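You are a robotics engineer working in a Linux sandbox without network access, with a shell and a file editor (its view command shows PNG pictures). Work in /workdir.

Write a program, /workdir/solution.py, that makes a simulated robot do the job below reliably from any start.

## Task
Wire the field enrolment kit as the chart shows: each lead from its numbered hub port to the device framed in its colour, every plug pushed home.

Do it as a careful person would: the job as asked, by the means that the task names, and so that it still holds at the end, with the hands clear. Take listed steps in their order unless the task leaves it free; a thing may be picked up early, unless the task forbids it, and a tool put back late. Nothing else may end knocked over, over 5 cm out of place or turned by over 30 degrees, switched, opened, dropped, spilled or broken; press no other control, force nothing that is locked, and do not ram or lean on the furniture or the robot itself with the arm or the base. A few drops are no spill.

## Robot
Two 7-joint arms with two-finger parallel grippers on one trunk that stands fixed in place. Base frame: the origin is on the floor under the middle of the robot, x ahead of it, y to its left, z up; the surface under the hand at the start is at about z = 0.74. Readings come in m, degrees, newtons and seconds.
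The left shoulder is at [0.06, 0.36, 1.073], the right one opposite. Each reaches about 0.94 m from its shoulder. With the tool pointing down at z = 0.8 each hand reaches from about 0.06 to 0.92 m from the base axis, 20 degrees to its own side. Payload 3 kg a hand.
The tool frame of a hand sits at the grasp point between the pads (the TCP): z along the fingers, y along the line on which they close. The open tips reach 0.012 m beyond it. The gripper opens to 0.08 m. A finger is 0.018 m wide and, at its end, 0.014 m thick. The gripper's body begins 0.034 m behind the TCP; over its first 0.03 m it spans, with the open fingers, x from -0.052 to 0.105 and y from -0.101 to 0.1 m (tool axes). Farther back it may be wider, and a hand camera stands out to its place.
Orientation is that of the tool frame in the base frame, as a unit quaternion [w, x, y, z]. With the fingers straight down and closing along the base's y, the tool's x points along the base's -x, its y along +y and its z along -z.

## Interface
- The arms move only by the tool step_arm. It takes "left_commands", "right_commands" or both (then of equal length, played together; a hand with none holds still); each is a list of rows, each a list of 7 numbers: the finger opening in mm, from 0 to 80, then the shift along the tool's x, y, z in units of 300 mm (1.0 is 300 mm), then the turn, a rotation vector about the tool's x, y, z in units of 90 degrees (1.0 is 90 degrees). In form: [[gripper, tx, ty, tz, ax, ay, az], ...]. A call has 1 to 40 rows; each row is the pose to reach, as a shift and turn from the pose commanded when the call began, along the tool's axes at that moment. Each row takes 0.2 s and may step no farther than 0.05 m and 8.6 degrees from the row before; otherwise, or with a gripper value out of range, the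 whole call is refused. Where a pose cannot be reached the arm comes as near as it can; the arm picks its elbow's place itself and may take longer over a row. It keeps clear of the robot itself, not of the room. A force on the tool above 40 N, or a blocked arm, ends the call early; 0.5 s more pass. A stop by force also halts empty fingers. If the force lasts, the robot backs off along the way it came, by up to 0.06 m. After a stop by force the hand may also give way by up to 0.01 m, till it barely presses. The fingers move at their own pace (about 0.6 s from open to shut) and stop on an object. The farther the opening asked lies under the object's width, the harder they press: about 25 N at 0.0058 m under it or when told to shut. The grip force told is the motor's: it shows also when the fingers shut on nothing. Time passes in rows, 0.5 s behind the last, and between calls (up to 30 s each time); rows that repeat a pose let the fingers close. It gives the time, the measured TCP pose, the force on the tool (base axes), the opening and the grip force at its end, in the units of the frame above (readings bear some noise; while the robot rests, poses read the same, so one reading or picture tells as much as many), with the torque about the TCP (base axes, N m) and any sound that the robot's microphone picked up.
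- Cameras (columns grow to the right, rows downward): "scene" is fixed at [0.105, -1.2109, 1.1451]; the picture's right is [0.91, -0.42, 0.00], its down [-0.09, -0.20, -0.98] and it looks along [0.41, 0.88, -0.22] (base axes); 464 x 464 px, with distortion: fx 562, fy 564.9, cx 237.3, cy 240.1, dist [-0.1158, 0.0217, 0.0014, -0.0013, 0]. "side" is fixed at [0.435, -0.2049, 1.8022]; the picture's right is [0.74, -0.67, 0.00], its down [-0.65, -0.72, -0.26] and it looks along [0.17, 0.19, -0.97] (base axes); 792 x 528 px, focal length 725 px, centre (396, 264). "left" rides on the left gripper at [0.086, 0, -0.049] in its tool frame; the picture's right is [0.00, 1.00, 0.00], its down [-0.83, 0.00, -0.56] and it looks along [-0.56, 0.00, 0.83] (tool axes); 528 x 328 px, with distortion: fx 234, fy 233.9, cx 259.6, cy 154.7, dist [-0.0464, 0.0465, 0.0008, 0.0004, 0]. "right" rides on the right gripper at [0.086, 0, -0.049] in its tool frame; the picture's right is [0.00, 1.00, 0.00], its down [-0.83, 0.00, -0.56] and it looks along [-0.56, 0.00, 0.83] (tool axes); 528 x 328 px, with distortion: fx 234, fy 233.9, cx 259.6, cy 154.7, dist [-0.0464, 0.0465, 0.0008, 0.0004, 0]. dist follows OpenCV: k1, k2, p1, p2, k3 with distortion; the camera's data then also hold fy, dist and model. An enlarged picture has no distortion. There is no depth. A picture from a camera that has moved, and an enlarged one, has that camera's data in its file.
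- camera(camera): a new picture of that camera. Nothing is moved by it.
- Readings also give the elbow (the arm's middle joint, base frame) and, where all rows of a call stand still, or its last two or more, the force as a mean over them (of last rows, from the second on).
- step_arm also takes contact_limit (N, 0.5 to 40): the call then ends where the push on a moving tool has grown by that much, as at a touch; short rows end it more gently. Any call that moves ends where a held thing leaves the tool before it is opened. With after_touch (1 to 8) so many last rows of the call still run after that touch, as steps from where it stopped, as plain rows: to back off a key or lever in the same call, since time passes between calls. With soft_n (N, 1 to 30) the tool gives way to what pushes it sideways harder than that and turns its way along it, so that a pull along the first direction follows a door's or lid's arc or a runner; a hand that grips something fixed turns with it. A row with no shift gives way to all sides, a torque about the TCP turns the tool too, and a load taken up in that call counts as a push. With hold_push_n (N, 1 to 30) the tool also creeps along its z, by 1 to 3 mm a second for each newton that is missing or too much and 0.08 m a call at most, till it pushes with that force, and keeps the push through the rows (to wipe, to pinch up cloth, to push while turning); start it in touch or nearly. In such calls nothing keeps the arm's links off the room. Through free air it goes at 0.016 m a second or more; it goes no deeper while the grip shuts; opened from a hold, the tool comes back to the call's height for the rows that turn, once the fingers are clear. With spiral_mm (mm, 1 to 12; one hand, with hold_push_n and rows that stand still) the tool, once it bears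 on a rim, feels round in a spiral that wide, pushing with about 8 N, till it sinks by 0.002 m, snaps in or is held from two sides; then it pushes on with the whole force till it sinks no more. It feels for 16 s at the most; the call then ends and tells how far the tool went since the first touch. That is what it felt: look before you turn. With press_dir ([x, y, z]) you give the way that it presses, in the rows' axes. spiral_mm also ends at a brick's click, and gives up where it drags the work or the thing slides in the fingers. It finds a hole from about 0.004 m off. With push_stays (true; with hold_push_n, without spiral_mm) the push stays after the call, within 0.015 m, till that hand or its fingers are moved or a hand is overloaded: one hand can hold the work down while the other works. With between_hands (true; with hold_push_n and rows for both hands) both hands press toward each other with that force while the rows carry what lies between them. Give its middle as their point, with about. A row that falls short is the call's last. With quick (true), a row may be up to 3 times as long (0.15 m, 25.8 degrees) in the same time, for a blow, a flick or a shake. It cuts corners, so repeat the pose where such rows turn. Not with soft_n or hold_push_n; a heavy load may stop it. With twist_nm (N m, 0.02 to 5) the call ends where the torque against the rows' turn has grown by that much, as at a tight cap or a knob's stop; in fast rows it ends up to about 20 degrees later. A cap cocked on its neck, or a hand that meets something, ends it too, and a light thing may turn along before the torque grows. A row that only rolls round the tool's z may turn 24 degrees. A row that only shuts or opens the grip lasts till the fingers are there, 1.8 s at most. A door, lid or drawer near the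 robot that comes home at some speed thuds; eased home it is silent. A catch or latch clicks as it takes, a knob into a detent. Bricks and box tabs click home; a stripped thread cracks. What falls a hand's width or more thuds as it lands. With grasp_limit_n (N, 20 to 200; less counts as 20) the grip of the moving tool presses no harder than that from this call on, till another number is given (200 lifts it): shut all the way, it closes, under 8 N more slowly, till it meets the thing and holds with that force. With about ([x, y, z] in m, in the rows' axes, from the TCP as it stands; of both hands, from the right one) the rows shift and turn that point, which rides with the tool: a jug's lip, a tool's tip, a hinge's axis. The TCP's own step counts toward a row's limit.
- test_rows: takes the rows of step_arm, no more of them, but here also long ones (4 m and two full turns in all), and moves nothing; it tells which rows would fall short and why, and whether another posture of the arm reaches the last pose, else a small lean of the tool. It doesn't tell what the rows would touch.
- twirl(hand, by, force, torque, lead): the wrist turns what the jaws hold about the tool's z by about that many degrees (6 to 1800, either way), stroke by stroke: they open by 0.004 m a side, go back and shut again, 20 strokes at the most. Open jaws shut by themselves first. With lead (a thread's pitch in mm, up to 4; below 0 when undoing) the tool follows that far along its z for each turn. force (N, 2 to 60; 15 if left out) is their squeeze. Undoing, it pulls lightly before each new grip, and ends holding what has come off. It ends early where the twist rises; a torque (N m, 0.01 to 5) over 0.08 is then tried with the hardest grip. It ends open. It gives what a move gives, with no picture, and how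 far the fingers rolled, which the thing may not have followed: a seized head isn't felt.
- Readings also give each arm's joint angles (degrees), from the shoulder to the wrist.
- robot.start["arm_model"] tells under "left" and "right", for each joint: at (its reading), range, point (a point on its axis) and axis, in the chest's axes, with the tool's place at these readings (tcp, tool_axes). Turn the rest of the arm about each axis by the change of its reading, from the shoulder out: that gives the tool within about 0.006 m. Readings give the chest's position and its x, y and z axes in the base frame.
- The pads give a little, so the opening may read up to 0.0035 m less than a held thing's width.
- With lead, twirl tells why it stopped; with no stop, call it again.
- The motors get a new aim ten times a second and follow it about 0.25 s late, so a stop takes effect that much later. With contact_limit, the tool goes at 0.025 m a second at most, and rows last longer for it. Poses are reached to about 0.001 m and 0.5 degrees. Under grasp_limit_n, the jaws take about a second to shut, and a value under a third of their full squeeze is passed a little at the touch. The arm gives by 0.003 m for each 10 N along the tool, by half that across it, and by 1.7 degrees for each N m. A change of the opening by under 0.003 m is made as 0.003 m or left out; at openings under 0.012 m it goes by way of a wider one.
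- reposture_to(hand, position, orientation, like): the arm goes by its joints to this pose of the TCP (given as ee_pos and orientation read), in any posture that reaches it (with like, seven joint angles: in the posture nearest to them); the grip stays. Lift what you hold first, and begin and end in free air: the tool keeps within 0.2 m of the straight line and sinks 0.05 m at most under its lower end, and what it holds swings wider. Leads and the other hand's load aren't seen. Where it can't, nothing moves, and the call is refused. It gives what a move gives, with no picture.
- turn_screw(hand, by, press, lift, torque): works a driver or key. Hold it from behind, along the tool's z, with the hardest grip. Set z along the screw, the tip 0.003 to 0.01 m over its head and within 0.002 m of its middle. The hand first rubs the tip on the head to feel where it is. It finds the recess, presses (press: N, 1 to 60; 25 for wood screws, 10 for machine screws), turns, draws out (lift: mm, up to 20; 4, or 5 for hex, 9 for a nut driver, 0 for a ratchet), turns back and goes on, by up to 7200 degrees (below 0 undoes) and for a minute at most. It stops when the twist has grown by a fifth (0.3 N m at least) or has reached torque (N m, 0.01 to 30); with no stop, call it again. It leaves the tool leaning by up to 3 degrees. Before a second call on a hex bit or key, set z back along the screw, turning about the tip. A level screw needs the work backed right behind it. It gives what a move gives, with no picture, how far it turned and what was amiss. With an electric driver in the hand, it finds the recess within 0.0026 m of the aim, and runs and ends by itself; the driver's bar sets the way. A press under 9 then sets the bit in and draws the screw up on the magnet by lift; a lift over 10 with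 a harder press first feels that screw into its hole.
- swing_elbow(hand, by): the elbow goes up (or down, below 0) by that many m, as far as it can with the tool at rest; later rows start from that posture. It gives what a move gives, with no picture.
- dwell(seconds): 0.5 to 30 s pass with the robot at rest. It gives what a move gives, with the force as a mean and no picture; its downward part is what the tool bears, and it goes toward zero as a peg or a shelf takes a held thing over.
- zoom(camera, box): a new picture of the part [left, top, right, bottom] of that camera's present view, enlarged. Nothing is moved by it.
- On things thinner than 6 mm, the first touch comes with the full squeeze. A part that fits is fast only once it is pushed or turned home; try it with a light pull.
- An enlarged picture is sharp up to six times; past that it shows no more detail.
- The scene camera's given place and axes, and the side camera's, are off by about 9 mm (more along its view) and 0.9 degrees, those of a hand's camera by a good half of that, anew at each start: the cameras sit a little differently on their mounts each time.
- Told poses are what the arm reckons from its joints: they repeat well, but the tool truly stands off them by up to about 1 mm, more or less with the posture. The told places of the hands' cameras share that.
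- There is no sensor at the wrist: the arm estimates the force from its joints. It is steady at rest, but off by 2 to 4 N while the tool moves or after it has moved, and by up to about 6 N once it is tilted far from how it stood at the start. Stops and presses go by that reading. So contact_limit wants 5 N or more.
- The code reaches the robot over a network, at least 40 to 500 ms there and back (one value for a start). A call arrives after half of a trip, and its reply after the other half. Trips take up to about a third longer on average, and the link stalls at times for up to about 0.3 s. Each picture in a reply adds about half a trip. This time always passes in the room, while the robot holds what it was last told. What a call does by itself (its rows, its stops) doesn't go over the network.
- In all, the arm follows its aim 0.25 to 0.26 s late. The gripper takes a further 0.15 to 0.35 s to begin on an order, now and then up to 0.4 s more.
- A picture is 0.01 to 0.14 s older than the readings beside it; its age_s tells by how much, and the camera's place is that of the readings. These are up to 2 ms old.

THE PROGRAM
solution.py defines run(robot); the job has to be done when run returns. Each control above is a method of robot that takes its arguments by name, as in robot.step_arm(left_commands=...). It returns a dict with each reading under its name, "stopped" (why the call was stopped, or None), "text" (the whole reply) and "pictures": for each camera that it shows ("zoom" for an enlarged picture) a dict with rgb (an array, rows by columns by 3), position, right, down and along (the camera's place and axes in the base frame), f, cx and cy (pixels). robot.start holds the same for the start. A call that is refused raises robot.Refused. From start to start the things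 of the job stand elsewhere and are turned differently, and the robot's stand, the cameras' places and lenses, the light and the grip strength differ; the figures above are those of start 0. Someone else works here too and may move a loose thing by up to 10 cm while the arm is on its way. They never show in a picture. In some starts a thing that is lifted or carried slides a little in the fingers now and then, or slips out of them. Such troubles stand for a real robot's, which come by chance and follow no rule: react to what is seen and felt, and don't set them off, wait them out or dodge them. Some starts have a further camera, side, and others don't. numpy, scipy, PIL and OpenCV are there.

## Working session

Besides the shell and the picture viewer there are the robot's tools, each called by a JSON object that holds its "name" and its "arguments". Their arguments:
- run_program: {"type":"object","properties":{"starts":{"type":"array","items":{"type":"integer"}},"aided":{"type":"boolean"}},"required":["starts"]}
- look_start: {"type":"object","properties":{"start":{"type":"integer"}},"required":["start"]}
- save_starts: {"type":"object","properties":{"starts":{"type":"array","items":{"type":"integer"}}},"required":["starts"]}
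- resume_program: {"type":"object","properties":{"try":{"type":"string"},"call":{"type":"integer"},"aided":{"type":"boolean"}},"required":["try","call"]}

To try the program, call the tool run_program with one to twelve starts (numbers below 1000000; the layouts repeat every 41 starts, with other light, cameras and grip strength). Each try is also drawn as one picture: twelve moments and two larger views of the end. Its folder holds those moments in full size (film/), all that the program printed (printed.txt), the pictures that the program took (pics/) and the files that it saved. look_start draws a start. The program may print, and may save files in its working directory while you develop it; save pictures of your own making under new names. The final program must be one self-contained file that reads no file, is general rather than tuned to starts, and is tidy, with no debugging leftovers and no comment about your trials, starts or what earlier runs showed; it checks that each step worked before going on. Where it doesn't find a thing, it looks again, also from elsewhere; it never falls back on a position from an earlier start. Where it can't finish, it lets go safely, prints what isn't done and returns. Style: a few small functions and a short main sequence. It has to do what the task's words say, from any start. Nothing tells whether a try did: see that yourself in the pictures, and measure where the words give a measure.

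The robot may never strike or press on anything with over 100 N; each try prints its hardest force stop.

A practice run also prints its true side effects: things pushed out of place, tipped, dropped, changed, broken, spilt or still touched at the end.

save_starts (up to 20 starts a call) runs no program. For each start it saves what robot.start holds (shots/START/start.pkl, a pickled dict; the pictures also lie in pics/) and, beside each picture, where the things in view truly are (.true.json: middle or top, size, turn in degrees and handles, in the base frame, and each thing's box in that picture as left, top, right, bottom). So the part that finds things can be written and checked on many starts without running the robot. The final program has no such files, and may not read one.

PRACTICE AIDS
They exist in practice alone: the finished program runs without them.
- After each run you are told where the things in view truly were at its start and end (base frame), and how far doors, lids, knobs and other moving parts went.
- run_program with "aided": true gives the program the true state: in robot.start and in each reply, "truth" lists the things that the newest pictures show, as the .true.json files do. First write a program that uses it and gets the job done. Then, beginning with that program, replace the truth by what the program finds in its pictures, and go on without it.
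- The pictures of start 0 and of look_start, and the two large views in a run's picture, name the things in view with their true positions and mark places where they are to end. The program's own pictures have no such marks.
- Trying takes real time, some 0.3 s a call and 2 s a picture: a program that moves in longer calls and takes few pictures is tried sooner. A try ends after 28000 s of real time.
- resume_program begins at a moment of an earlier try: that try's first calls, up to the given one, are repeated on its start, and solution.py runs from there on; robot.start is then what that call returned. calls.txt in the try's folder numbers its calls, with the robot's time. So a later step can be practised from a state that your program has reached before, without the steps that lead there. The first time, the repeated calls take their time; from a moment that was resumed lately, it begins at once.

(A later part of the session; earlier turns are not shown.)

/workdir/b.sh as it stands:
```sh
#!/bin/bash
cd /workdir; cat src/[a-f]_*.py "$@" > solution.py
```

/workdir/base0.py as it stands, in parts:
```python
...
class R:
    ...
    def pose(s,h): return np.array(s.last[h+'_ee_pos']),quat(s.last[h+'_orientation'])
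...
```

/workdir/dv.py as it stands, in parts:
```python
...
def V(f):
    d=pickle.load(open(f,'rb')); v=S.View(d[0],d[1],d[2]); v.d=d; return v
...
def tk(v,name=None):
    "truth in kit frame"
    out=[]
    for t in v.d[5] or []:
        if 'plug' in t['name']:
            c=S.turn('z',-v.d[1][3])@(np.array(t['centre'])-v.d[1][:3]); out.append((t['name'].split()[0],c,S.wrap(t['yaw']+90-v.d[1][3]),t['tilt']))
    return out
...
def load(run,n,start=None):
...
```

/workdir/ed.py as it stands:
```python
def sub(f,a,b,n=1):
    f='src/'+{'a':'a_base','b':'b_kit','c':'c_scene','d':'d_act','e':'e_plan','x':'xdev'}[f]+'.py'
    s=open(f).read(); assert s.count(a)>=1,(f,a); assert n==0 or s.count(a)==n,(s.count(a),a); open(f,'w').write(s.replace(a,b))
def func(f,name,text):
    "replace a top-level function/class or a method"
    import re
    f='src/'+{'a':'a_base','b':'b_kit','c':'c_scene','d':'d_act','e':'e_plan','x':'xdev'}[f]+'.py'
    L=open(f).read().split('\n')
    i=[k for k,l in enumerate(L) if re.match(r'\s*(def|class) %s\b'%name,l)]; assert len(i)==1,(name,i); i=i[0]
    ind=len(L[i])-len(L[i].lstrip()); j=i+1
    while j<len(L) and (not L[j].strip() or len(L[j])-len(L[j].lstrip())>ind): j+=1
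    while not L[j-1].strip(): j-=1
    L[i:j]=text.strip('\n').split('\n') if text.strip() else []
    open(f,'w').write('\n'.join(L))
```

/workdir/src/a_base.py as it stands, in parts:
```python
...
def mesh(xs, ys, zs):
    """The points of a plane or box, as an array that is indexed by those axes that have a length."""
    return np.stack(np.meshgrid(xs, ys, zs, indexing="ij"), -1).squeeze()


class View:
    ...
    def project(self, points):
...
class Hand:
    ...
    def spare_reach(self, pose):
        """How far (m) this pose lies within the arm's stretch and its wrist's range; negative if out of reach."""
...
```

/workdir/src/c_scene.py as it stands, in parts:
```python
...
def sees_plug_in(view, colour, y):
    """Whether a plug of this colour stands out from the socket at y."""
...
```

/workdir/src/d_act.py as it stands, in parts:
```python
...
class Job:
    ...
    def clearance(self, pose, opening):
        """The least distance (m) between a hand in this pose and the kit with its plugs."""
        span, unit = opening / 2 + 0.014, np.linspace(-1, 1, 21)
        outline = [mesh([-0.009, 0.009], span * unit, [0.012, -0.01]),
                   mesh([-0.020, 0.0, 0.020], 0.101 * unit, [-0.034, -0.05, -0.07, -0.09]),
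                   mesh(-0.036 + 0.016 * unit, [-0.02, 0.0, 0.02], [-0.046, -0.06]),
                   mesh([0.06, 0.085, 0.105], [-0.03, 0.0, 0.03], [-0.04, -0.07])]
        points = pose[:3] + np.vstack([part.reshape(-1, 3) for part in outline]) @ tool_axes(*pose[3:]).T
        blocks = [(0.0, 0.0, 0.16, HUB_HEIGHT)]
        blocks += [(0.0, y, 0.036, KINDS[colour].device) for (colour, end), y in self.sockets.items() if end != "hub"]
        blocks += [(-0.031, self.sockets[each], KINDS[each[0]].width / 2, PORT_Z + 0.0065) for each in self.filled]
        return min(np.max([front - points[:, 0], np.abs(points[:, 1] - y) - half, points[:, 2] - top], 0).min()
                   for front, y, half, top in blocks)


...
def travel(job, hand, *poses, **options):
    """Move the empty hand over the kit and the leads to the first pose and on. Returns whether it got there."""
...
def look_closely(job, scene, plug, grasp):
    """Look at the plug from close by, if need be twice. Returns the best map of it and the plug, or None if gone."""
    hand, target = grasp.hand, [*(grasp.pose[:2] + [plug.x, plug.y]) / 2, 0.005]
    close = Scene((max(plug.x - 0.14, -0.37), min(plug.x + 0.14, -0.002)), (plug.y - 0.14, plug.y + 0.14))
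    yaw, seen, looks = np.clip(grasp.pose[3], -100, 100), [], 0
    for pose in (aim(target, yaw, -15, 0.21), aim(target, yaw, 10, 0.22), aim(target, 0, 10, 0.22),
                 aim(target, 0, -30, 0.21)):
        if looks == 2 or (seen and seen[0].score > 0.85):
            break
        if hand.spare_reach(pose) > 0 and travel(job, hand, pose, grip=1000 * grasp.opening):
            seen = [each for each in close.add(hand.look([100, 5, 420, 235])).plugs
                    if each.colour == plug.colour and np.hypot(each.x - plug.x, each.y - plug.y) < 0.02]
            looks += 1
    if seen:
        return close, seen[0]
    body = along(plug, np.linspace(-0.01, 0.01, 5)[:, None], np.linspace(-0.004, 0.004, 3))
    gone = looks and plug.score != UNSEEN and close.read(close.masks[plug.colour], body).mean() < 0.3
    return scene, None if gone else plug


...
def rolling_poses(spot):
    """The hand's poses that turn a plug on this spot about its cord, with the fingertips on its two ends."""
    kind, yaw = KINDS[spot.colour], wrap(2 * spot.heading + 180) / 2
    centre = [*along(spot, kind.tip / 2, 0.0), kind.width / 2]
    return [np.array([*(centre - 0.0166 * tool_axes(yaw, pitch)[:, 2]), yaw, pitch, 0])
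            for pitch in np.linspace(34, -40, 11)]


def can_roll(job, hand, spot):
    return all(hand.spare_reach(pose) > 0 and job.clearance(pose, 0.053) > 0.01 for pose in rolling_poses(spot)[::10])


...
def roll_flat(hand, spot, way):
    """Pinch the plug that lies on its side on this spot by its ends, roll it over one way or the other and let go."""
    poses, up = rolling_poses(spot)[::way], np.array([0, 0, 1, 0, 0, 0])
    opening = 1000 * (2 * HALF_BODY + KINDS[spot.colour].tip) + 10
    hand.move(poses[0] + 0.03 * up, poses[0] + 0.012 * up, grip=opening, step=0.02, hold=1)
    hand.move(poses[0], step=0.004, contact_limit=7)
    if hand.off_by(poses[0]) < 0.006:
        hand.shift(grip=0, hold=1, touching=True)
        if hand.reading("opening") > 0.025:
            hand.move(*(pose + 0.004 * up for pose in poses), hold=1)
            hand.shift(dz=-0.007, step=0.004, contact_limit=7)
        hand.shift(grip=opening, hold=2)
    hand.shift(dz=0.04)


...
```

View /workdir/v/m.png

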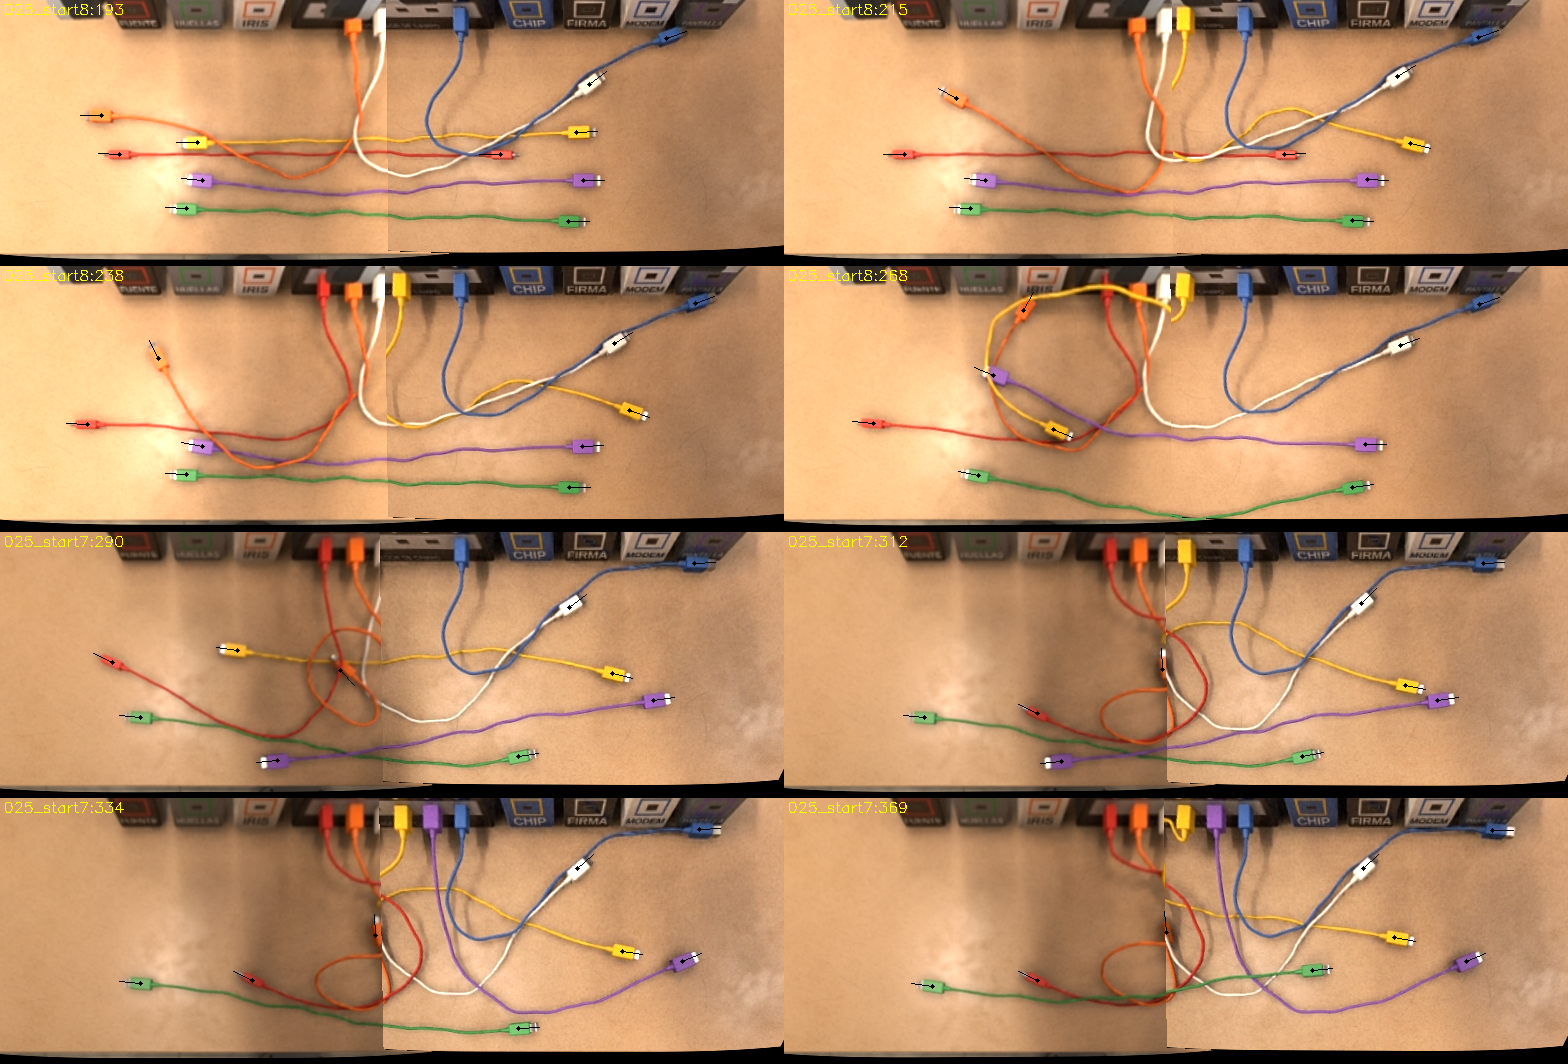

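```bash
cd /workdir && python3 - <<'EOF'
from ed import *
sub('d','''                   mesh([0.06, 0.085, 0.105], [-0.03, 0.0, 0.03], [-0.04, -0.07])]
''','''                   mesh([0.06, 0.085, 0.105], [-0.03, 0.0, 0.03], [-0.04, -0.07]),
                   mesh([-0.048, 0.048], [-0.03, 0.0, 0.03], [-0.1, -0.12, -0.14, -0.16, -0.18, -0.2])]
''')
sub('d','''    return all(hand.spare_reach(pose) > 0 and job.clearance(pose, 0.053) > 0.01 for pose in rolling_poses(spot)[::10])
''','''    return all(hand.spare_reach(pose) > 0 and job.clearance(pose, 0.053) > 0.03 for pose in rolling_poses(spot)[::5])
''')
sub('d','''for pose in poses), hold=1)''','''for pose in poses), hold=1, contact_limit=15)''')
sub('d','''        if hand.spare_reach(pose) > 0 and travel(job, hand, pose, grip=1000 * grasp.opening):
''','''        if pose[0] < 0 < hand.spare_reach(pose) and travel(job, hand, pose, grip=1000 * grasp.opening):
''')
EOF
./b.sh && cat > t_in.py <<'EOF'
"sees_plug_in against the truth, on survey pictures"
import sys
from dv import *
from collections import Counter
C=Counter(); bad=[]
for r in sorted(glob.glob('runs/%s*'%sys.argv[1])):
    ss=sorted(glob.glob(r+'/s[0-9]*.pkl'))
    if not ss: continue
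    so=pickle.load(open(ss[0],'rb'))['sockets']
    for p in sorted(glob.glob(r+'/p*_survey.pkl'))[::int(sys.argv[2])]:
        v=V(p); T=tk(v)
        for (col,end),y in so.items():
            if col in('blue','purple'): continue
            px=v.project([-.02,y,.046])
            if not(10<px[0]<518 and 10<px[1]<300) or abs(y-v.origin[1])>.27: continue
            t=any(n==col and abs(c[1]-y)<.006 and abs(c[2]-.04)<.006 and c[0]>-.025 for n,c,*_ in T)
            s=bool(S.sees_plug_in(v,col,y)); C[t,s]+=1
            if t!=s: bad.append((p[5:],col,end,t))
print(C); print(bad[:40])
EOF
python3 t_in.py 025 3
python3 - <<'EOF'
from dv import *
job,sc,views=load('026_start2',125)
for pitch in (-30,-34.2,-37,-40):
    print(pitch, job.clearance(np.array([-.1076,-.4519,.0251,14.5,pitch,0]),.03))
EOF
```

```text
Counter({(True, True): 1041, (False, False): 999, (True, False): 54, (False, True): 3})
[('025_start14/p281_survey.pkl', 'red', 'hub', True), ('025_start14/p281_survey.pkl', 'orange', 'hub', True), ('025_start14/p372_survey.pkl', 'red', 'hub', True), ('025_start14/p372_survey.pkl', 'orange', 'hub', True), ('025_start14/p464_survey.pkl', 'red', 'hub', True), ('025_start14/p464_survey.pkl', 'orange', 'hub', True), ('025_start14/p556_survey.pkl', 'red', 'hub', True), ('025_start14/p556_survey.pkl', 'orange', 'hub', True), ('025_start19/p594_survey.pkl', 'red', 'hub', True), ('025_start37/p1106_survey.pkl', 'red', 'hub', True), ('025_start37/p1106_survey.pkl', 'orange', 'hub', True), ('025_start37/p1232_survey.pkl', 'red', 'hub', True), ('025_start37/p1232_survey.pkl', 'orange', 'hub', True), ('025_start37/p1322_survey.pkl', 'red', 'hub', True), ('025_start37/p1322_survey.pkl', 'orange', 'hub', True), ('025_start38/p163_survey.pkl', 'orange', 'hub', True), ('025_start38/p212_survey.pkl',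 'orange', 'hub', True), ('025_start38/p247_survey.pkl', 'orange', 'hub', True), ('025_start38/p371_survey.pkl', 'orange', 'hub', True), ('025_start38/p397_survey.pkl', 'orange', 'hub', True), ('025_start38/p530_survey.pkl', 'orange', 'hub', True), ('025_start38/p639_survey.pkl', 'orange', 'hub', True), ('025_start38/p665_survey.pkl', 'orange', 'hub', True), ('025_start7/p579_survey.pkl', 'red', 'hub', True), ('025_start7/p579_survey.pkl', 'orange', 'hub', True), ('025_start7/p608_survey.pkl', 'red', 'hub', True), ('025_start7/p608_survey.pkl', 'orange', 'hub', True), ('025_start7/p631_survey.pkl', 'red', 'hub', True), ('025_start7/p631_survey.pkl', 'orange', 'hub', True), ('025_start7/p661_survey.pkl', 'red', 'hub', True), ('025_start7/p661_survey.pkl', 'orange', 'hub', True), ('025_start7/p733_survey.pkl', 'green', 'hub', True), ('025_start7/p748_survey.pkl', 'green', 'hub', True), ('025_start7/p761_survey.pkl', 'green', 'hub', True), ('025_start7/p774_survey.pkl', 'green', 'hub', True), ('025_start7/p774_survey.pkl', 'yellow', 'hub', False), ('025_start7/p780_survey.pkl', 'red', 'hub', True), ('025_start7/p780_survey.pkl', 'orange', 'hub', True), ('025_start7/p794_survey.pkl', 'green', 'hub', True), ('025_start7/p821_survey.pkl', 'green', 'hub', True)]
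-30 0.0017545997989729945
-34.2 -0.0036482967437801994
-37 -0.006942355534257191
-40 -0.010187914792969294
```

```bash
cd /workdir && sed -i 's/print(bad\[:40\])/print([b for b in bad if not b[3]])/' t_in.py && python3 t_in.py 025 3 && python3 - <<'EOF'
from dv import *
v=V('runs/025_start7/p774_survey.pkl'); print([(n,(c*1e3).round()) for n,c,*_ in tk(v) if n=='yellow'])
EOF
```

```text
Counter({(True, True): 1041, (False, False): 999, (True, False): 54, (False, True): 3})
[('025_start7/p774_survey.pkl', 'yellow', 'hub', False), ('025_start7/p865_survey.pkl', 'yellow', 'hub', False), ('025_start7/p878_survey.pkl', 'yellow', 'hub', False)]
[('yellow', array([-19., -26.,  43.])), ('yellow', array([ -15., -197.,   41.]))]
```

```bash
cd /workdir && cp -r src src_v7 && ./b.sh src/xdev.py && python3 -c "import solution"
```

```text
(no output)
```

{"name": "run_program", "arguments": {"starts": [37,7,8,12,14,19,15,17,18,20,21,22], "aided": true}}

```text
start 37: the program ran to its end; ended at 2022 s after 910 calls; force stops 0; side effects: none; picture: runs/027_start37/film.png
truly, at the start (base frame, m): red lead middle [0.339, -0.122, 0.743]; red plug middle [0.358, 0.146, 0.746], turned -1.0 degrees; red plug middle [0.29, -0.386, 0.746], turned -180.0 degrees; green lead middle [0.31, -0.14, 0.744]; green plug middle [0.266, 0.129, 0.745], turned 10.0 degrees; green plug middle [0.355, -0.408, 0.745], turned -166.0 degrees; orange lead middle [0.469, 0.041, 0.743]; orange plug middle [0.428, 0.31, 0.745], turned 8.0 degrees; orange plug middle [0.512, -0.228, 0.745], turned -171.0 degrees; yellow lead middle [0.381, -0.05, 0.743]; yellow plug middle [0.381, 0.222, 0.745], turned 0.0 degrees; yellow plug middle [0.381, -0.323, 0.745], turned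 180.0 degrees; white lead middle [0.459, -0.114, 0.743]; white plug middle [0.462, 0.158, 0.746], turned -2.0 degrees; white plug middle [0.451, -0.386, 0.745], turned 177.0 degrees; blue lead middle [0.415, 0.024, 0.743]
truly, at the end (base frame, m): red lead middle [0.483, 0.092, 0.784]; red plug middle [0.519, 0.308, 0.78], turned -85.0 degrees; red plug middle [0.519, 0.062, 0.78], turned -84.0 degrees; green lead middle [0.433, 0.093, 0.782]; green plug middle [0.52, 0.228, 0.78], turned -90.0 degrees; green plug middle [0.519, -0.05, 0.779], turned -90.0 degrees; orange lead middle [0.437, 0.002, 0.758]; orange plug middle [0.519, 0.147, 0.78], turned -90.0 degrees; orange plug middle [0.519, 0.025, 0.779], turned -89.0 degrees; yellow lead middle [0.389, -0.157, 0.76]; yellow plug middle [0.519, -0.087, 0.779], turned -93.0 degrees; yellow plug middle [0.519, -0.248, 0.78], turned -89.0 degrees; white lead middle [0.418, -0.188, 0.757]; white plug middle [0.519, -0.012, 0.78], turned -90.0 degrees; white plug middle [0.519, -0.328, 0.78], turned -89.0 degrees; blue lead middle [0.416, -0.237, 0.755]
DONE []

start 7: the program ran to its end; ended at 1320 s after 705 calls; force stops 2, the hardest at 40 N; side effects: none; picture: runs/027_start7/film.png
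truly, at the start (base frame, m): red lead middle [0.534, 0.007, 0.743]; red plug middle [0.512, 0.279, 0.746], turned 5.0 degrees; red plug middle [0.556, -0.265, 0.746], turned -175.0 degrees; green lead middle [0.423, 0.185, 0.743]; green plug middle [0.457, 0.446, 0.745], turned 5.0 degrees; green plug middle [0.406, -0.068, 0.745], turned -152.0 degrees; orange lead middle [0.58, 0.112, 0.743]; orange plug middle [0.59, 0.384, 0.745], turned -2.0 degrees; orange plug middle [0.567, -0.16, 0.745], turned 178.0 degrees; yellow lead middle [0.609, 0.165, 0.748]; yellow plug middle [0.65, 0.429, 0.745], turned 4.0 degrees; yellow plug middle [0.523, -0.091, 0.746], turned 164.0 degrees; white lead middle [0.617, 0.176, 0.743]; white plug middle [0.599, 0.448, 0.745], turned 3.0 degrees; white plug middle [0.635, -0.095, 0.745], turned -176.0 degrees; blue lead middle [0.653, 0.0, 0.743]
truly, at the end (base frame, m): red lead middle [0.613, 0.256, 0.765]; red plug middle [0.67, 0.459, 0.78], turned -89.0 degrees; red plug middle [0.669, 0.213, 0.78], turned -87.0 degrees; green lead middle [0.545, 0.22, 0.758]; green plug middle [0.67, 0.378, 0.78], turned -90.0 degrees; green plug middle [0.67, 0.099, 0.78], turned -90.0 degrees; orange lead middle [0.594, 0.217, 0.76]; orange plug middle [0.67, 0.297, 0.78], turned -91.0 degrees; orange plug middle [0.669, 0.175, 0.78], turned -88.0 degrees; yellow lead middle [0.541, 0.013, 0.755]; yellow plug middle [0.669, 0.062, 0.78], turned -91.0 degrees; yellow plug middle [0.669, -0.097, 0.78], turned -90.0 degrees; white lead middle [0.615, 0.021, 0.77]; white plug middle [0.669, 0.138, 0.779], turned -90.0 degrees; white plug middle [0.669, -0.177, 0.78], turned -92.0 degrees; blue lead middle [0.545, -0.14, 0.757]
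DONE []

start 8: the program ran to its end; ended at 802 s after 451 calls; force stops 0; side effects: none; picture: runs/027_start8/film.png
truly, at the start (base frame, m): red lead middle [0.456, -0.172, 0.743]; red plug middle [0.447, 0.1, 0.746], turned 2.0 degrees; red plug middle [0.465, -0.445, 0.746], turned -178.0 degrees; green lead middle [0.368, -0.079, 0.743]; green plug middle [0.376, 0.193, 0.745], turned -2.0 degrees; green plug middle [0.359, -0.351, 0.745], turned 178.0 degrees; orange lead middle [0.505, -0.012, 0.743]; orange plug middle [0.497, 0.26, 0.745], turned 2.0 degrees; orange plug middle [0.514, -0.285, 0.745], turned -178.0 degrees; yellow lead middle [0.478, -0.093, 0.743]; yellow plug middle [0.471, 0.179, 0.745], turned 2.0 degrees; yellow plug middle [0.485, -0.365, 0.745], turned -178.0 degrees; white lead middle [0.558, -0.133, 0.743]; white plug middle [0.579, 0.137, 0.745], turned -4.0 degrees; white plug middle [0.543, -0.405, 0.745], turned 176.0 degrees; blue lead middle [0.581, -0.221, 0.743]
truly, at the end (base frame, m): red lead middle [0.489, 0.123, 0.758]; red plug middle [0.62, 0.26, 0.78], turned -89.0 degrees; red plug middle [0.619, 0.014, 0.78], turned -90.0 degrees; green lead middle [0.491, 0.04, 0.76]; green plug middle [0.619, 0.178, 0.78], turned -90.0 degrees; green plug middle [0.619, -0.1, 0.779], turned -90.0 degrees; orange lead middle [0.482, 0.05, 0.756]; orange plug middle [0.618, 0.097, 0.78], turned -92.0 degrees; orange plug middle [0.619, -0.024, 0.78], turned -89.0 degrees; yellow lead middle [0.483, -0.205, 0.757]; yellow plug middle [0.619, -0.138, 0.78], turned -90.0 degrees; yellow plug middle [0.619, -0.297, 0.779], turned -90.0 degrees; white lead middle [0.499, -0.22, 0.757]; white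 plug middle [0.618, -0.063, 0.779], turned -88.0 degrees; white plug middle [0.619, -0.377, 0.78], turned -90.0 degrees; blue lead middle [0.494, -0.337, 0.755]
DONE []

start 12: the program ran to its end; ended at 1737 s after 786 calls; force stops 1, the hardest at 43 N; side effects: none; picture: runs/027_start12/film.png
truly, at the start (base frame, m): red lead middle [0.579, 0.115, 0.743]; red plug middle [0.562, 0.387, 0.746], turned 3.0 degrees; red plug middle [0.595, -0.158, 0.746], turned -177.0 degrees; green lead middle [0.533, -0.071, 0.743]; green plug middle [0.498, 0.2, 0.745], turned 7.0 degrees; green plug middle [0.568, -0.341, 0.745], turned -173.0 degrees; orange lead middle [0.67, 0.081, 0.743]; orange plug middle [0.69, 0.352, 0.745], turned -14.0 degrees; orange plug middle [0.655, -0.191, 0.745], turned 176.0 degrees; yellow lead middle [0.612, 0.036, 0.743]; yellow plug middle [0.603, 0.309, 0.745], turned 2.0 degrees; yellow plug middle [0.62, -0.236, 0.745], turned -178.0 degrees; white lead middle [0.71, -0.089, 0.743]; white plug middle [0.716, 0.183, 0.745], turned -2.0 degrees; white plug middle [0.701, -0.361, 0.745], turned 174.0 degrees; blue lead middle [0.695, 0.0, 0.743]
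truly, at the end (base frame, m): red lead middle [0.638, 0.233, 0.756]; red plug middle [0.769, 0.36, 0.78], turned -90.0 degrees; red plug middle [0.77, 0.114, 0.78], turned -90.0 degrees; green lead middle [0.642, 0.15, 0.758]; green plug middle [0.77, 0.278, 0.78], turned -90.0 degrees; green plug middle [0.769, 0.0, 0.78], turned -90.0 degrees; orange lead middle [0.71, 0.092, 0.775]; orange plug middle [0.769, 0.197, 0.78], turned -90.0 degrees; orange plug middle [0.769, 0.076, 0.781], turned 90.0 degrees; yellow lead middle [0.652, -0.072, 0.756]; yellow plug middle [0.769, -0.038, 0.78], turned -91.0 degrees; yellow plug middle [0.769, -0.197, 0.779], turned -90.0 degrees; white lead middle [0.666, -0.095, 0.758]; white plug middle [0.769, 0.037, 0.78], turned -88.0 degrees; white plug middle [0.768, -0.276, 0.78], turned -94.0 degrees; blue lead middle [0.649, -0.213, 0.756]
DONE []

start 14: the program ran to its end; ended at 1094 s after 516 calls; force stops 0; side effects: none; picture: runs/027_start14/film.png
truly, at the start (base frame, m): red lead middle [0.549, -0.05, 0.743]; red plug middle [0.549, 0.223, 0.746], turned 0.0 degrees; red plug middle [0.549, -0.323, 0.746], turned 180.0 degrees; green lead middle [0.47, -0.096, 0.743]; green plug middle [0.467, 0.177, 0.745], turned 1.0 degrees; green plug middle [0.474, -0.368, 0.745], turned -179.0 degrees; orange lead middle [0.623, -0.043, 0.743]; orange plug middle [0.614, 0.229, 0.745], turned 4.0 degrees; orange plug middle [0.627, -0.315, 0.745], turned -179.0 degrees; yellow lead middle [0.645, -0.139, 0.745]; yellow plug middle [0.717, 0.117, 0.746], turned -19.0 degrees; yellow plug middle [0.631, -0.405, 0.745], turned 170.0 degrees; white lead middle [0.685, -0.052, 0.743]; white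 plug middle [0.692, 0.22, 0.745], turned -7.0 degrees; white plug middle [0.682, -0.324, 0.745], turned 180.0 degrees; blue lead middle [0.656, 0.048, 0.743]
truly, at the end (base frame, m): red lead middle [0.669, 0.096, 0.779]; red plug middle [0.718, 0.308, 0.78], turned -85.0 degrees; red plug middle [0.719, 0.063, 0.78], turned -86.0 degrees; green lead middle [0.594, 0.101, 0.757]; green plug middle [0.719, 0.228, 0.78], turned -90.0 degrees; green plug middle [0.719, -0.05, 0.78], turned -90.0 degrees; orange lead middle [0.616, 0.031, 0.76]; orange plug middle [0.719, 0.147, 0.78], turned -90.0 degrees; orange plug middle [0.719, 0.026, 0.78], turned -89.0 degrees; yellow lead middle [0.667, -0.083, 0.774]; yellow plug middle [0.719, -0.088, 0.78], turned -90.0 degrees; yellow plug middle [0.719, -0.246, 0.78], turned -91.0 degrees; white lead middle [0.601, -0.17, 0.753]; white plug middle [0.719, -0.012, 0.779], turned -91.0 degrees; white plug middle [0.719, -0.327, 0.78], turned -90.0 degrees; blue lead middle [0.671, -0.196, 0.779]
DONE []

start 19: the program ran to its end; ended at 2464 s after 1100 calls; force stops 2, the hardest at 60 N; side effects: none; picture: runs/027_start19/film.png
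truly, at the start (base frame, m): red lead middle [0.382, 0.178, 0.743]; red plug middle [0.355, 0.448, 0.746], turned 4.0 degrees; red plug middle [0.393, -0.094, 0.746], turned -176.0 degrees; green lead middle [0.327, 0.13, 0.743]; green plug middle [0.322, 0.403, 0.745], turned 1.0 degrees; green plug middle [0.332, -0.142, 0.745], turned -179.0 degrees; orange lead middle [0.526, 0.211, 0.743]; orange plug middle [0.503, 0.482, 0.745], turned 5.0 degrees; orange plug middle [0.548, -0.061, 0.745], turned -173.0 degrees; yellow lead middle [0.43, 0.163, 0.743]; yellow plug middle [0.42, 0.435, 0.745], turned 2.0 degrees; yellow plug middle [0.439, -0.109, 0.745], turned -178.0 degrees; white lead middle [0.554, 0.104, 0.743]; white plug middle [0.535, 0.376, 0.745], turned 4.0 degrees; white plug middle [0.57, -0.168, 0.745], turned 180.0 degrees; blue lead middle [0.51, -0.004, 0.743]
truly, at the end (base frame, m): red lead middle [0.449, 0.31, 0.757]; red plug middle [0.57, 0.46, 0.78], turned -90.0 degrees; red plug middle [0.57, 0.214, 0.78], turned -90.0 degrees; green lead middle [0.444, 0.247, 0.757]; green plug middle [0.569, 0.378, 0.779], turned -91.0 degrees; green plug middle [0.569, 0.1, 0.78], turned -90.0 degrees; orange lead middle [0.467, 0.125, 0.764]; orange plug middle [0.569, 0.296, 0.78], turned -88.0 degrees; orange plug middle [0.408, -0.054, 0.748], turned 175.0 degrees; yellow lead middle [0.454, 0.016, 0.756]; yellow plug middle [0.569, 0.062, 0.78], turned -92.0 degrees; yellow plug middle [0.569, -0.097, 0.779], turned -91.0 degrees; white lead middle [0.488, -0.01, 0.761]; white plug middle [0.569, 0.137, 0.78], turned -88.0 degrees; white plug middle [0.569, -0.176, 0.78], turned -93.0 degrees; blue lead middle [0.489, -0.066, 0.762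]
Not done: the orange lead is not home in its hub socket.
DONE [('orange', 'hub')]

start 15: the program ran to its end; ended at 1235 s after 603 calls; force stops 1, the hardest at 50 N; side effects: none; picture: runs/027_start15/film.png
truly, at the start (base frame, m): red lead middle [0.562, -0.051, 0.743]; red plug middle [0.603, 0.216, 0.746], turned -1.0 degrees; red plug middle [0.527, -0.321, 0.746], turned 173.0 degrees; green lead middle [0.385, 0.122, 0.743]; green plug middle [0.383, 0.395, 0.745], turned 0.0 degrees; green plug middle [0.387, -0.15, 0.745], turned -180.0 degrees; orange lead middle [0.531, 0.087, 0.743]; orange plug middle [0.541, 0.359, 0.745], turned -2.0 degrees; orange plug middle [0.52, -0.186, 0.745], turned 178.0 degrees; yellow lead middle [0.456, -0.051, 0.743]; yellow plug middle [0.466, 0.221, 0.745], turned -3.0 degrees; yellow plug middle [0.441, -0.323, 0.745], turned 169.0 degrees; white lead middle [0.599, 0.013, 0.743]; white plug middle [0.617, 0.285, 0.745], turned -3.0 degrees; white plug middle [0.579, -0.259, 0.746], turned 175.0 degrees; blue lead middle [0.565, -0.089, 0.745]
truly, at the end (base frame, m): red lead middle [0.489, 0.286, 0.769]; red plug middle [0.62, 0.41, 0.78], turned -89.0 degrees; red plug middle [0.619, 0.165, 0.78], turned -93.0 degrees; green lead middle [0.507, 0.222, 0.757]; green plug middle [0.619, 0.328, 0.78], turned -90.0 degrees; green plug middle [0.619, 0.05, 0.78], turned -90.0 degrees; orange lead middle [0.488, 0.155, 0.758]; orange plug middle [0.619, 0.247, 0.781], turned -90.0 degrees; orange plug middle [0.619, 0.126, 0.781], turned -90.0 degrees; yellow lead middle [0.483, -0.054, 0.756]; yellow plug middle [0.619, 0.012, 0.78], turned -90.0 degrees; yellow plug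 middle [0.619, -0.147, 0.78], turned -90.0 degrees; white lead middle [0.541, -0.027, 0.748]; white plug middle [0.618, 0.221, 0.745], turned -28.0 degrees; white plug middle [0.619, -0.227, 0.78], turned -90.0 degrees; blue lead middle [0.496, -0.169, 0.755]
Not done: the white lead is not home in its hub socket.
DONE [('white', 'hub')]

start 17: the program ran to its end; ended at 1313 s after 661 calls; force stops 1, the hardest at 43 N; side effects: none; picture: runs/027_start17/film.png
truly, at the start (base frame, m): red lead middle [0.599, -0.05, 0.743]; red plug middle [0.599, 0.223, 0.746], turned 0.0 degrees; red plug middle [0.599, -0.323, 0.746], turned 180.0 degrees; green lead middle [0.525, 0.03, 0.743]; green plug middle [0.554, 0.301, 0.745], turned -6.0 degrees; green plug middle [0.496, -0.241, 0.745], turned 174.0 degrees; orange lead middle [0.69, -0.149, 0.743]; orange plug middle [0.671, 0.122, 0.745], turned 4.0 degrees; orange plug middle [0.71, -0.42, 0.745], turned 179.0 degrees; yellow lead middle [0.725, -0.148, 0.744]; yellow plug middle [0.761, 0.119, 0.745], turned -8.0 degrees; yellow plug middle [0.666, -0.409, 0.745], turned 177.0 degrees; white lead middle [0.735, -0.039, 0.743]; white plug middle [0.741, 0.233, 0.745], turned -2.0 degrees; white plug middle [0.735, -0.312, 0.745], turned 179.0 degrees; blue lead middle [0.697, -0.051, 0.744]
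truly, at the end (base frame, m): red lead middle [0.717, 0.099, 0.769]; red plug middle [0.768, 0.308, 0.78], turned -85.0 degrees; red plug middle [0.769, 0.062, 0.78], turned -86.0 degrees; green lead middle [0.673, 0.123, 0.759]; green plug middle [0.769, 0.228, 0.779], turned -90.0 degrees; green plug middle [0.767, -0.048, 0.781], turned -96.0 degrees; orange lead middle [0.739, -0.075, 0.766]; orange plug middle [0.748, 0.054, 0.745], turned -78.0 degrees; orange plug middle [0.769, 0.024, 0.78], turned -86.0 degrees; yellow lead middle [0.713, -0.092, 0.769]; yellow plug middle [0.769, -0.088, 0.779], turned -91.0 degrees; yellow plug middle [0.769, -0.247, 0.78], turned -90.0 degrees; white lead middle [0.706, -0.141, 0.759]; white plug middle [0.768, -0.011, 0.778], turned -95.0 degrees; white plug middle [0.769, -0.327, 0.78], turned -90.0 degrees; blue lead middle [0.717, -0.198, 0.772]
Not done: the orange lead is not home in its device socket.
DONE [('orange', 'device')]

start 18: the program ran to its end; ended at 1942 s after 863 calls; force stops 1, the hardest at 40 N; side effects: none; picture: runs/027_start18/film.png
truly, at the start (base frame, m): red lead middle [0.498, -0.038, 0.743]; red plug middle [0.505, 0.234, 0.746], turned -1.0 degrees; red plug middle [0.491, -0.311, 0.746], turned 179.0 degrees; green lead middle [0.4, -0.037, 0.743]; green plug middle [0.392, 0.235, 0.745], turned 2.0 degrees; green plug middle [0.408, -0.31, 0.745], turned -178.0 degrees; orange lead middle [0.599, 0.127, 0.743]; orange plug middle [0.631, 0.398, 0.745], turned -6.0 degrees; orange plug middle [0.569, -0.143, 0.745], turned 174.0 degrees; yellow lead middle [0.52, 0.044, 0.743]; yellow plug middle [0.515, 0.317, 0.745], turned 1.0 degrees;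 yellow plug middle [0.525, -0.228, 0.745], turned -179.0 degrees; white lead middle [0.621, 0.137, 0.743]; white plug middle [0.584, 0.406, 0.745], turned 2.0 degrees; white plug middle [0.652, -0.134, 0.745], turned -173.0 degrees; blue lead middle [0.591, 0.065, 0.746]
truly, at the end (base frame, m): red lead middle [0.55, 0.263, 0.754]; red plug middle [0.67, 0.41, 0.78], turned -90.0 degrees; red plug middle [0.67, 0.164, 0.78], turned -90.0 degrees; green lead middle [0.542, 0.19, 0.759]; green plug middle [0.669, 0.328, 0.78], turned -90.0 degrees; green plug middle [0.669, 0.05, 0.78], turned -90.0 degrees; orange lead middle [0.584, 0.104, 0.759]; orange plug middle [0.669, 0.246, 0.779], turned 94.0 degrees; orange plug middle [0.669, 0.125, 0.78], turned -88.0 degrees; yellow lead middle [0.534, -0.055, 0.758]; yellow plug middle [0.669, 0.012, 0.78], turned -91.0 degrees; yellow plug middle [0.669, -0.147, 0.779], turned -90.0 degrees; white lead middle [0.574, -0.037, 0.758]; white plug middle [0.669, 0.089, 0.78], turned -94.0 degrees; white plug middle [0.669, -0.227, 0.779], turned -90.0 degrees; blue lead middle [0.608, -0.13, 0.76]
DONE []

start 20: the program ran to its end; ended at 943 s after 438 calls; force stops 0; side effects: none; picture: runs/027_start20/film.png
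truly, at the start (base frame, m): red lead middle [0.408, -0.016, 0.743]; red plug middle [0.421, 0.257, 0.746], turned -3.0 degrees; red plug middle [0.395, -0.288, 0.746], turned 177.0 degrees; green lead middle [0.309, -0.084, 0.743]; green plug middle [0.324, 0.188, 0.745], turned -3.0 degrees; green plug middle [0.293, -0.356, 0.745], turned 177.0 degrees; orange lead middle [0.478, -0.092, 0.743]; orange plug middle [0.487, 0.18, 0.745], turned -2.0 degrees; orange plug middle [0.469, -0.364, 0.745], turned 178.0 degrees; yellow lead middle [0.444, -0.085, 0.743]; yellow plug middle [0.452, 0.188, 0.745], turned -2.0 degrees; yellow plug middle [0.436, -0.357, 0.745], turned 178.0 degrees; white lead middle [0.533, -0.193, 0.743]; white plug middle [0.523, 0.08, 0.745], turned 1.0 degrees; white plug middle [0.543, -0.465, 0.745], turned -178.0 degrees; blue lead middle [0.497, -0.185, 0.743]
truly, at the end (base frame, m): red lead middle [0.441, 0.117, 0.759]; red plug middle [0.57, 0.26, 0.78], turned -90.0 degrees; red plug middle [0.569, 0.014, 0.78], turned -90.0 degrees; green lead middle [0.442, 0.045, 0.76]; green plug middle [0.568, 0.178, 0.78], turned -90.0 degrees; green plug middle [0.569, -0.1, 0.78], turned -90.0 degrees; orange lead middle [0.435, 0.029, 0.757]; orange plug middle [0.569, 0.097, 0.78], turned -91.0 degrees; orange plug middle [0.569, -0.024, 0.78], turned -90.0 degrees; yellow lead middle [0.437, -0.197, 0.757]; yellow plug middle [0.569, -0.138, 0.78], turned -90.0 degrees; yellow plug middle [0.569, -0.297, 0.78], turned -90.0 degrees; white lead middle [0.464, -0.238, 0.749]; white plug middle [0.569, -0.062, 0.78], turned -90.0 degrees; white plug middle [0.549, -0.471, 0.745], turned -141.0 degrees; blue lead middle [0.444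, -0.324, 0.756]
Not done: the white lead is not home in its device socket.
DONE [('white', 'device')]

start 21: the program ran to its end; ended at 999 s after 495 calls; force stops 0; side effects: none; picture: runs/027_start21/film.png
truly, at the start (base frame, m): red lead middle [0.454, -0.068, 0.743]; red plug middle [0.431, 0.202, 0.746], turned -4.0 degrees; red plug middle [0.474, -0.339, 0.746], turned -175.0 degrees; green lead middle [0.37, -0.067, 0.743]; green plug middle [0.34, 0.204, 0.745], turned 6.0 degrees; green plug middle [0.401, -0.338, 0.745], turned -174.0 degrees; orange lead middle [0.566, 0.086, 0.743]; orange plug middle [0.621, 0.353, 0.745], turned -11.0 degrees; orange plug middle [0.538, -0.182, 0.745], turned -176.0 degrees; yellow lead middle [0.507, -0.078, 0.743]; yellow plug middle [0.492, 0.194, 0.745], turned 1.0 degrees; yellow plug middle [0.526, -0.35, 0.745], turned -178.0 degrees; white lead middle [0.565, 0.081, 0.743]; white plug middle [0.547, 0.353, 0.745], turned 6.0 degrees; white plug middle [0.583, -0.191, 0.745], turned -176.0 degrees; blue lead middle [0.547, 0.001, 0.744]
truly, at the end (base frame, m): red lead middle [0.499, 0.205, 0.759]; red plug middle [0.62, 0.36, 0.78], turned -90.0 degrees; red plug middle [0.62, 0.114, 0.78], turned -90.0 degrees; green lead middle [0.495, 0.148, 0.758]; green plug middle [0.619, 0.278, 0.779], turned -90.0 degrees; green plug middle [0.619, 0.0, 0.78], turned -90.0 degrees; orange lead middle [0.52, 0.064, 0.759]; orange plug middle [0.619, 0.197, 0.78], turned -90.0 degrees; orange plug middle [0.619, 0.076, 0.78], turned -89.0 degrees; yellow lead middle [0.486, -0.126, 0.755]; yellow plug middle [0.619, -0.038, 0.78], turned -91.0 degrees; yellow plug middle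 [0.619, -0.197, 0.78], turned -90.0 degrees; white lead middle [0.537, -0.108, 0.76]; white plug middle [0.619, 0.038, 0.779], turned -91.0 degrees; white plug middle [0.619, -0.277, 0.78], turned -91.0 degrees; blue lead middle [0.528, -0.172, 0.762]
DONE []

start 22: the program ran to its end; ended at 1308 s after 663 calls; force stops 2, the hardest at 42 N; side effects: none; picture: runs/027_start22/film.png
truly, at the start (base frame, m): red lead middle [0.67, -0.106, 0.745]; red plug middle [0.719, 0.162, 0.746], turned -9.0 degrees; red plug middle [0.622, -0.373, 0.746], turned 170.0 degrees; green lead middle [0.501, -0.088, 0.743]; green plug middle [0.561, 0.169, 0.746], turned -32.0 degrees; green plug middle [0.505, -0.359, 0.745], turned -179.0 degrees; orange lead middle [0.593, -0.101, 0.743]; orange plug middle [0.599, 0.171, 0.745], turned -1.0 degrees; orange plug middle [0.587, -0.373, 0.745], turned 179.0 degrees; yellow lead middle [0.573, 0.009, 0.743]; yellow plug middle [0.583, 0.281, 0.745], turned -2.0 degrees; yellow plug middle [0.564, -0.264, 0.745], turned 178.0 degrees; white lead middle [0.688, -0.006, 0.744]; white plug middle [0.678, 0.266, 0.745], turned 2.0 degrees; white plug middle [0.702, -0.276, 0.745], turned -177.0 degrees; blue lead middle [0.666, 0.081, 0.744]
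truly, at the end (base frame, m): red lead middle [0.666, 0.149, 0.775]; red plug middle [0.718, 0.359, 0.78], turned -86.0 degrees; red plug middle [0.719, 0.113, 0.78], turned -87.0 degrees; green lead middle [0.624, 0.086, 0.767]; green plug middle [0.719, 0.277, 0.78], turned -88.0 degrees; green plug middle [0.719, 0.0, 0.78], turned -89.0 degrees; orange lead middle [0.593, 0.109, 0.757]; orange plug middle [0.719, 0.197, 0.78], turned -90.0 degrees; orange plug middle [0.719, 0.075, 0.78], turned -89.0 degrees; yellow lead middle [0.627, -0.058, 0.759]; yellow plug middle [0.719, -0.038, 0.78], turned -90.0 degrees; yellow plug middle [0.719, -0.197, 0.78], turned -90.0 degrees; white lead middle [0.664, -0.092, 0.756]; white plug middle [0.719, 0.039, 0.78], turned -92.0 degrees; white plug middle [0.719, -0.276, 0.779], turned 89.0 degrees; blue lead middle [0.666, -0.148, 0.772]
DONE []
```

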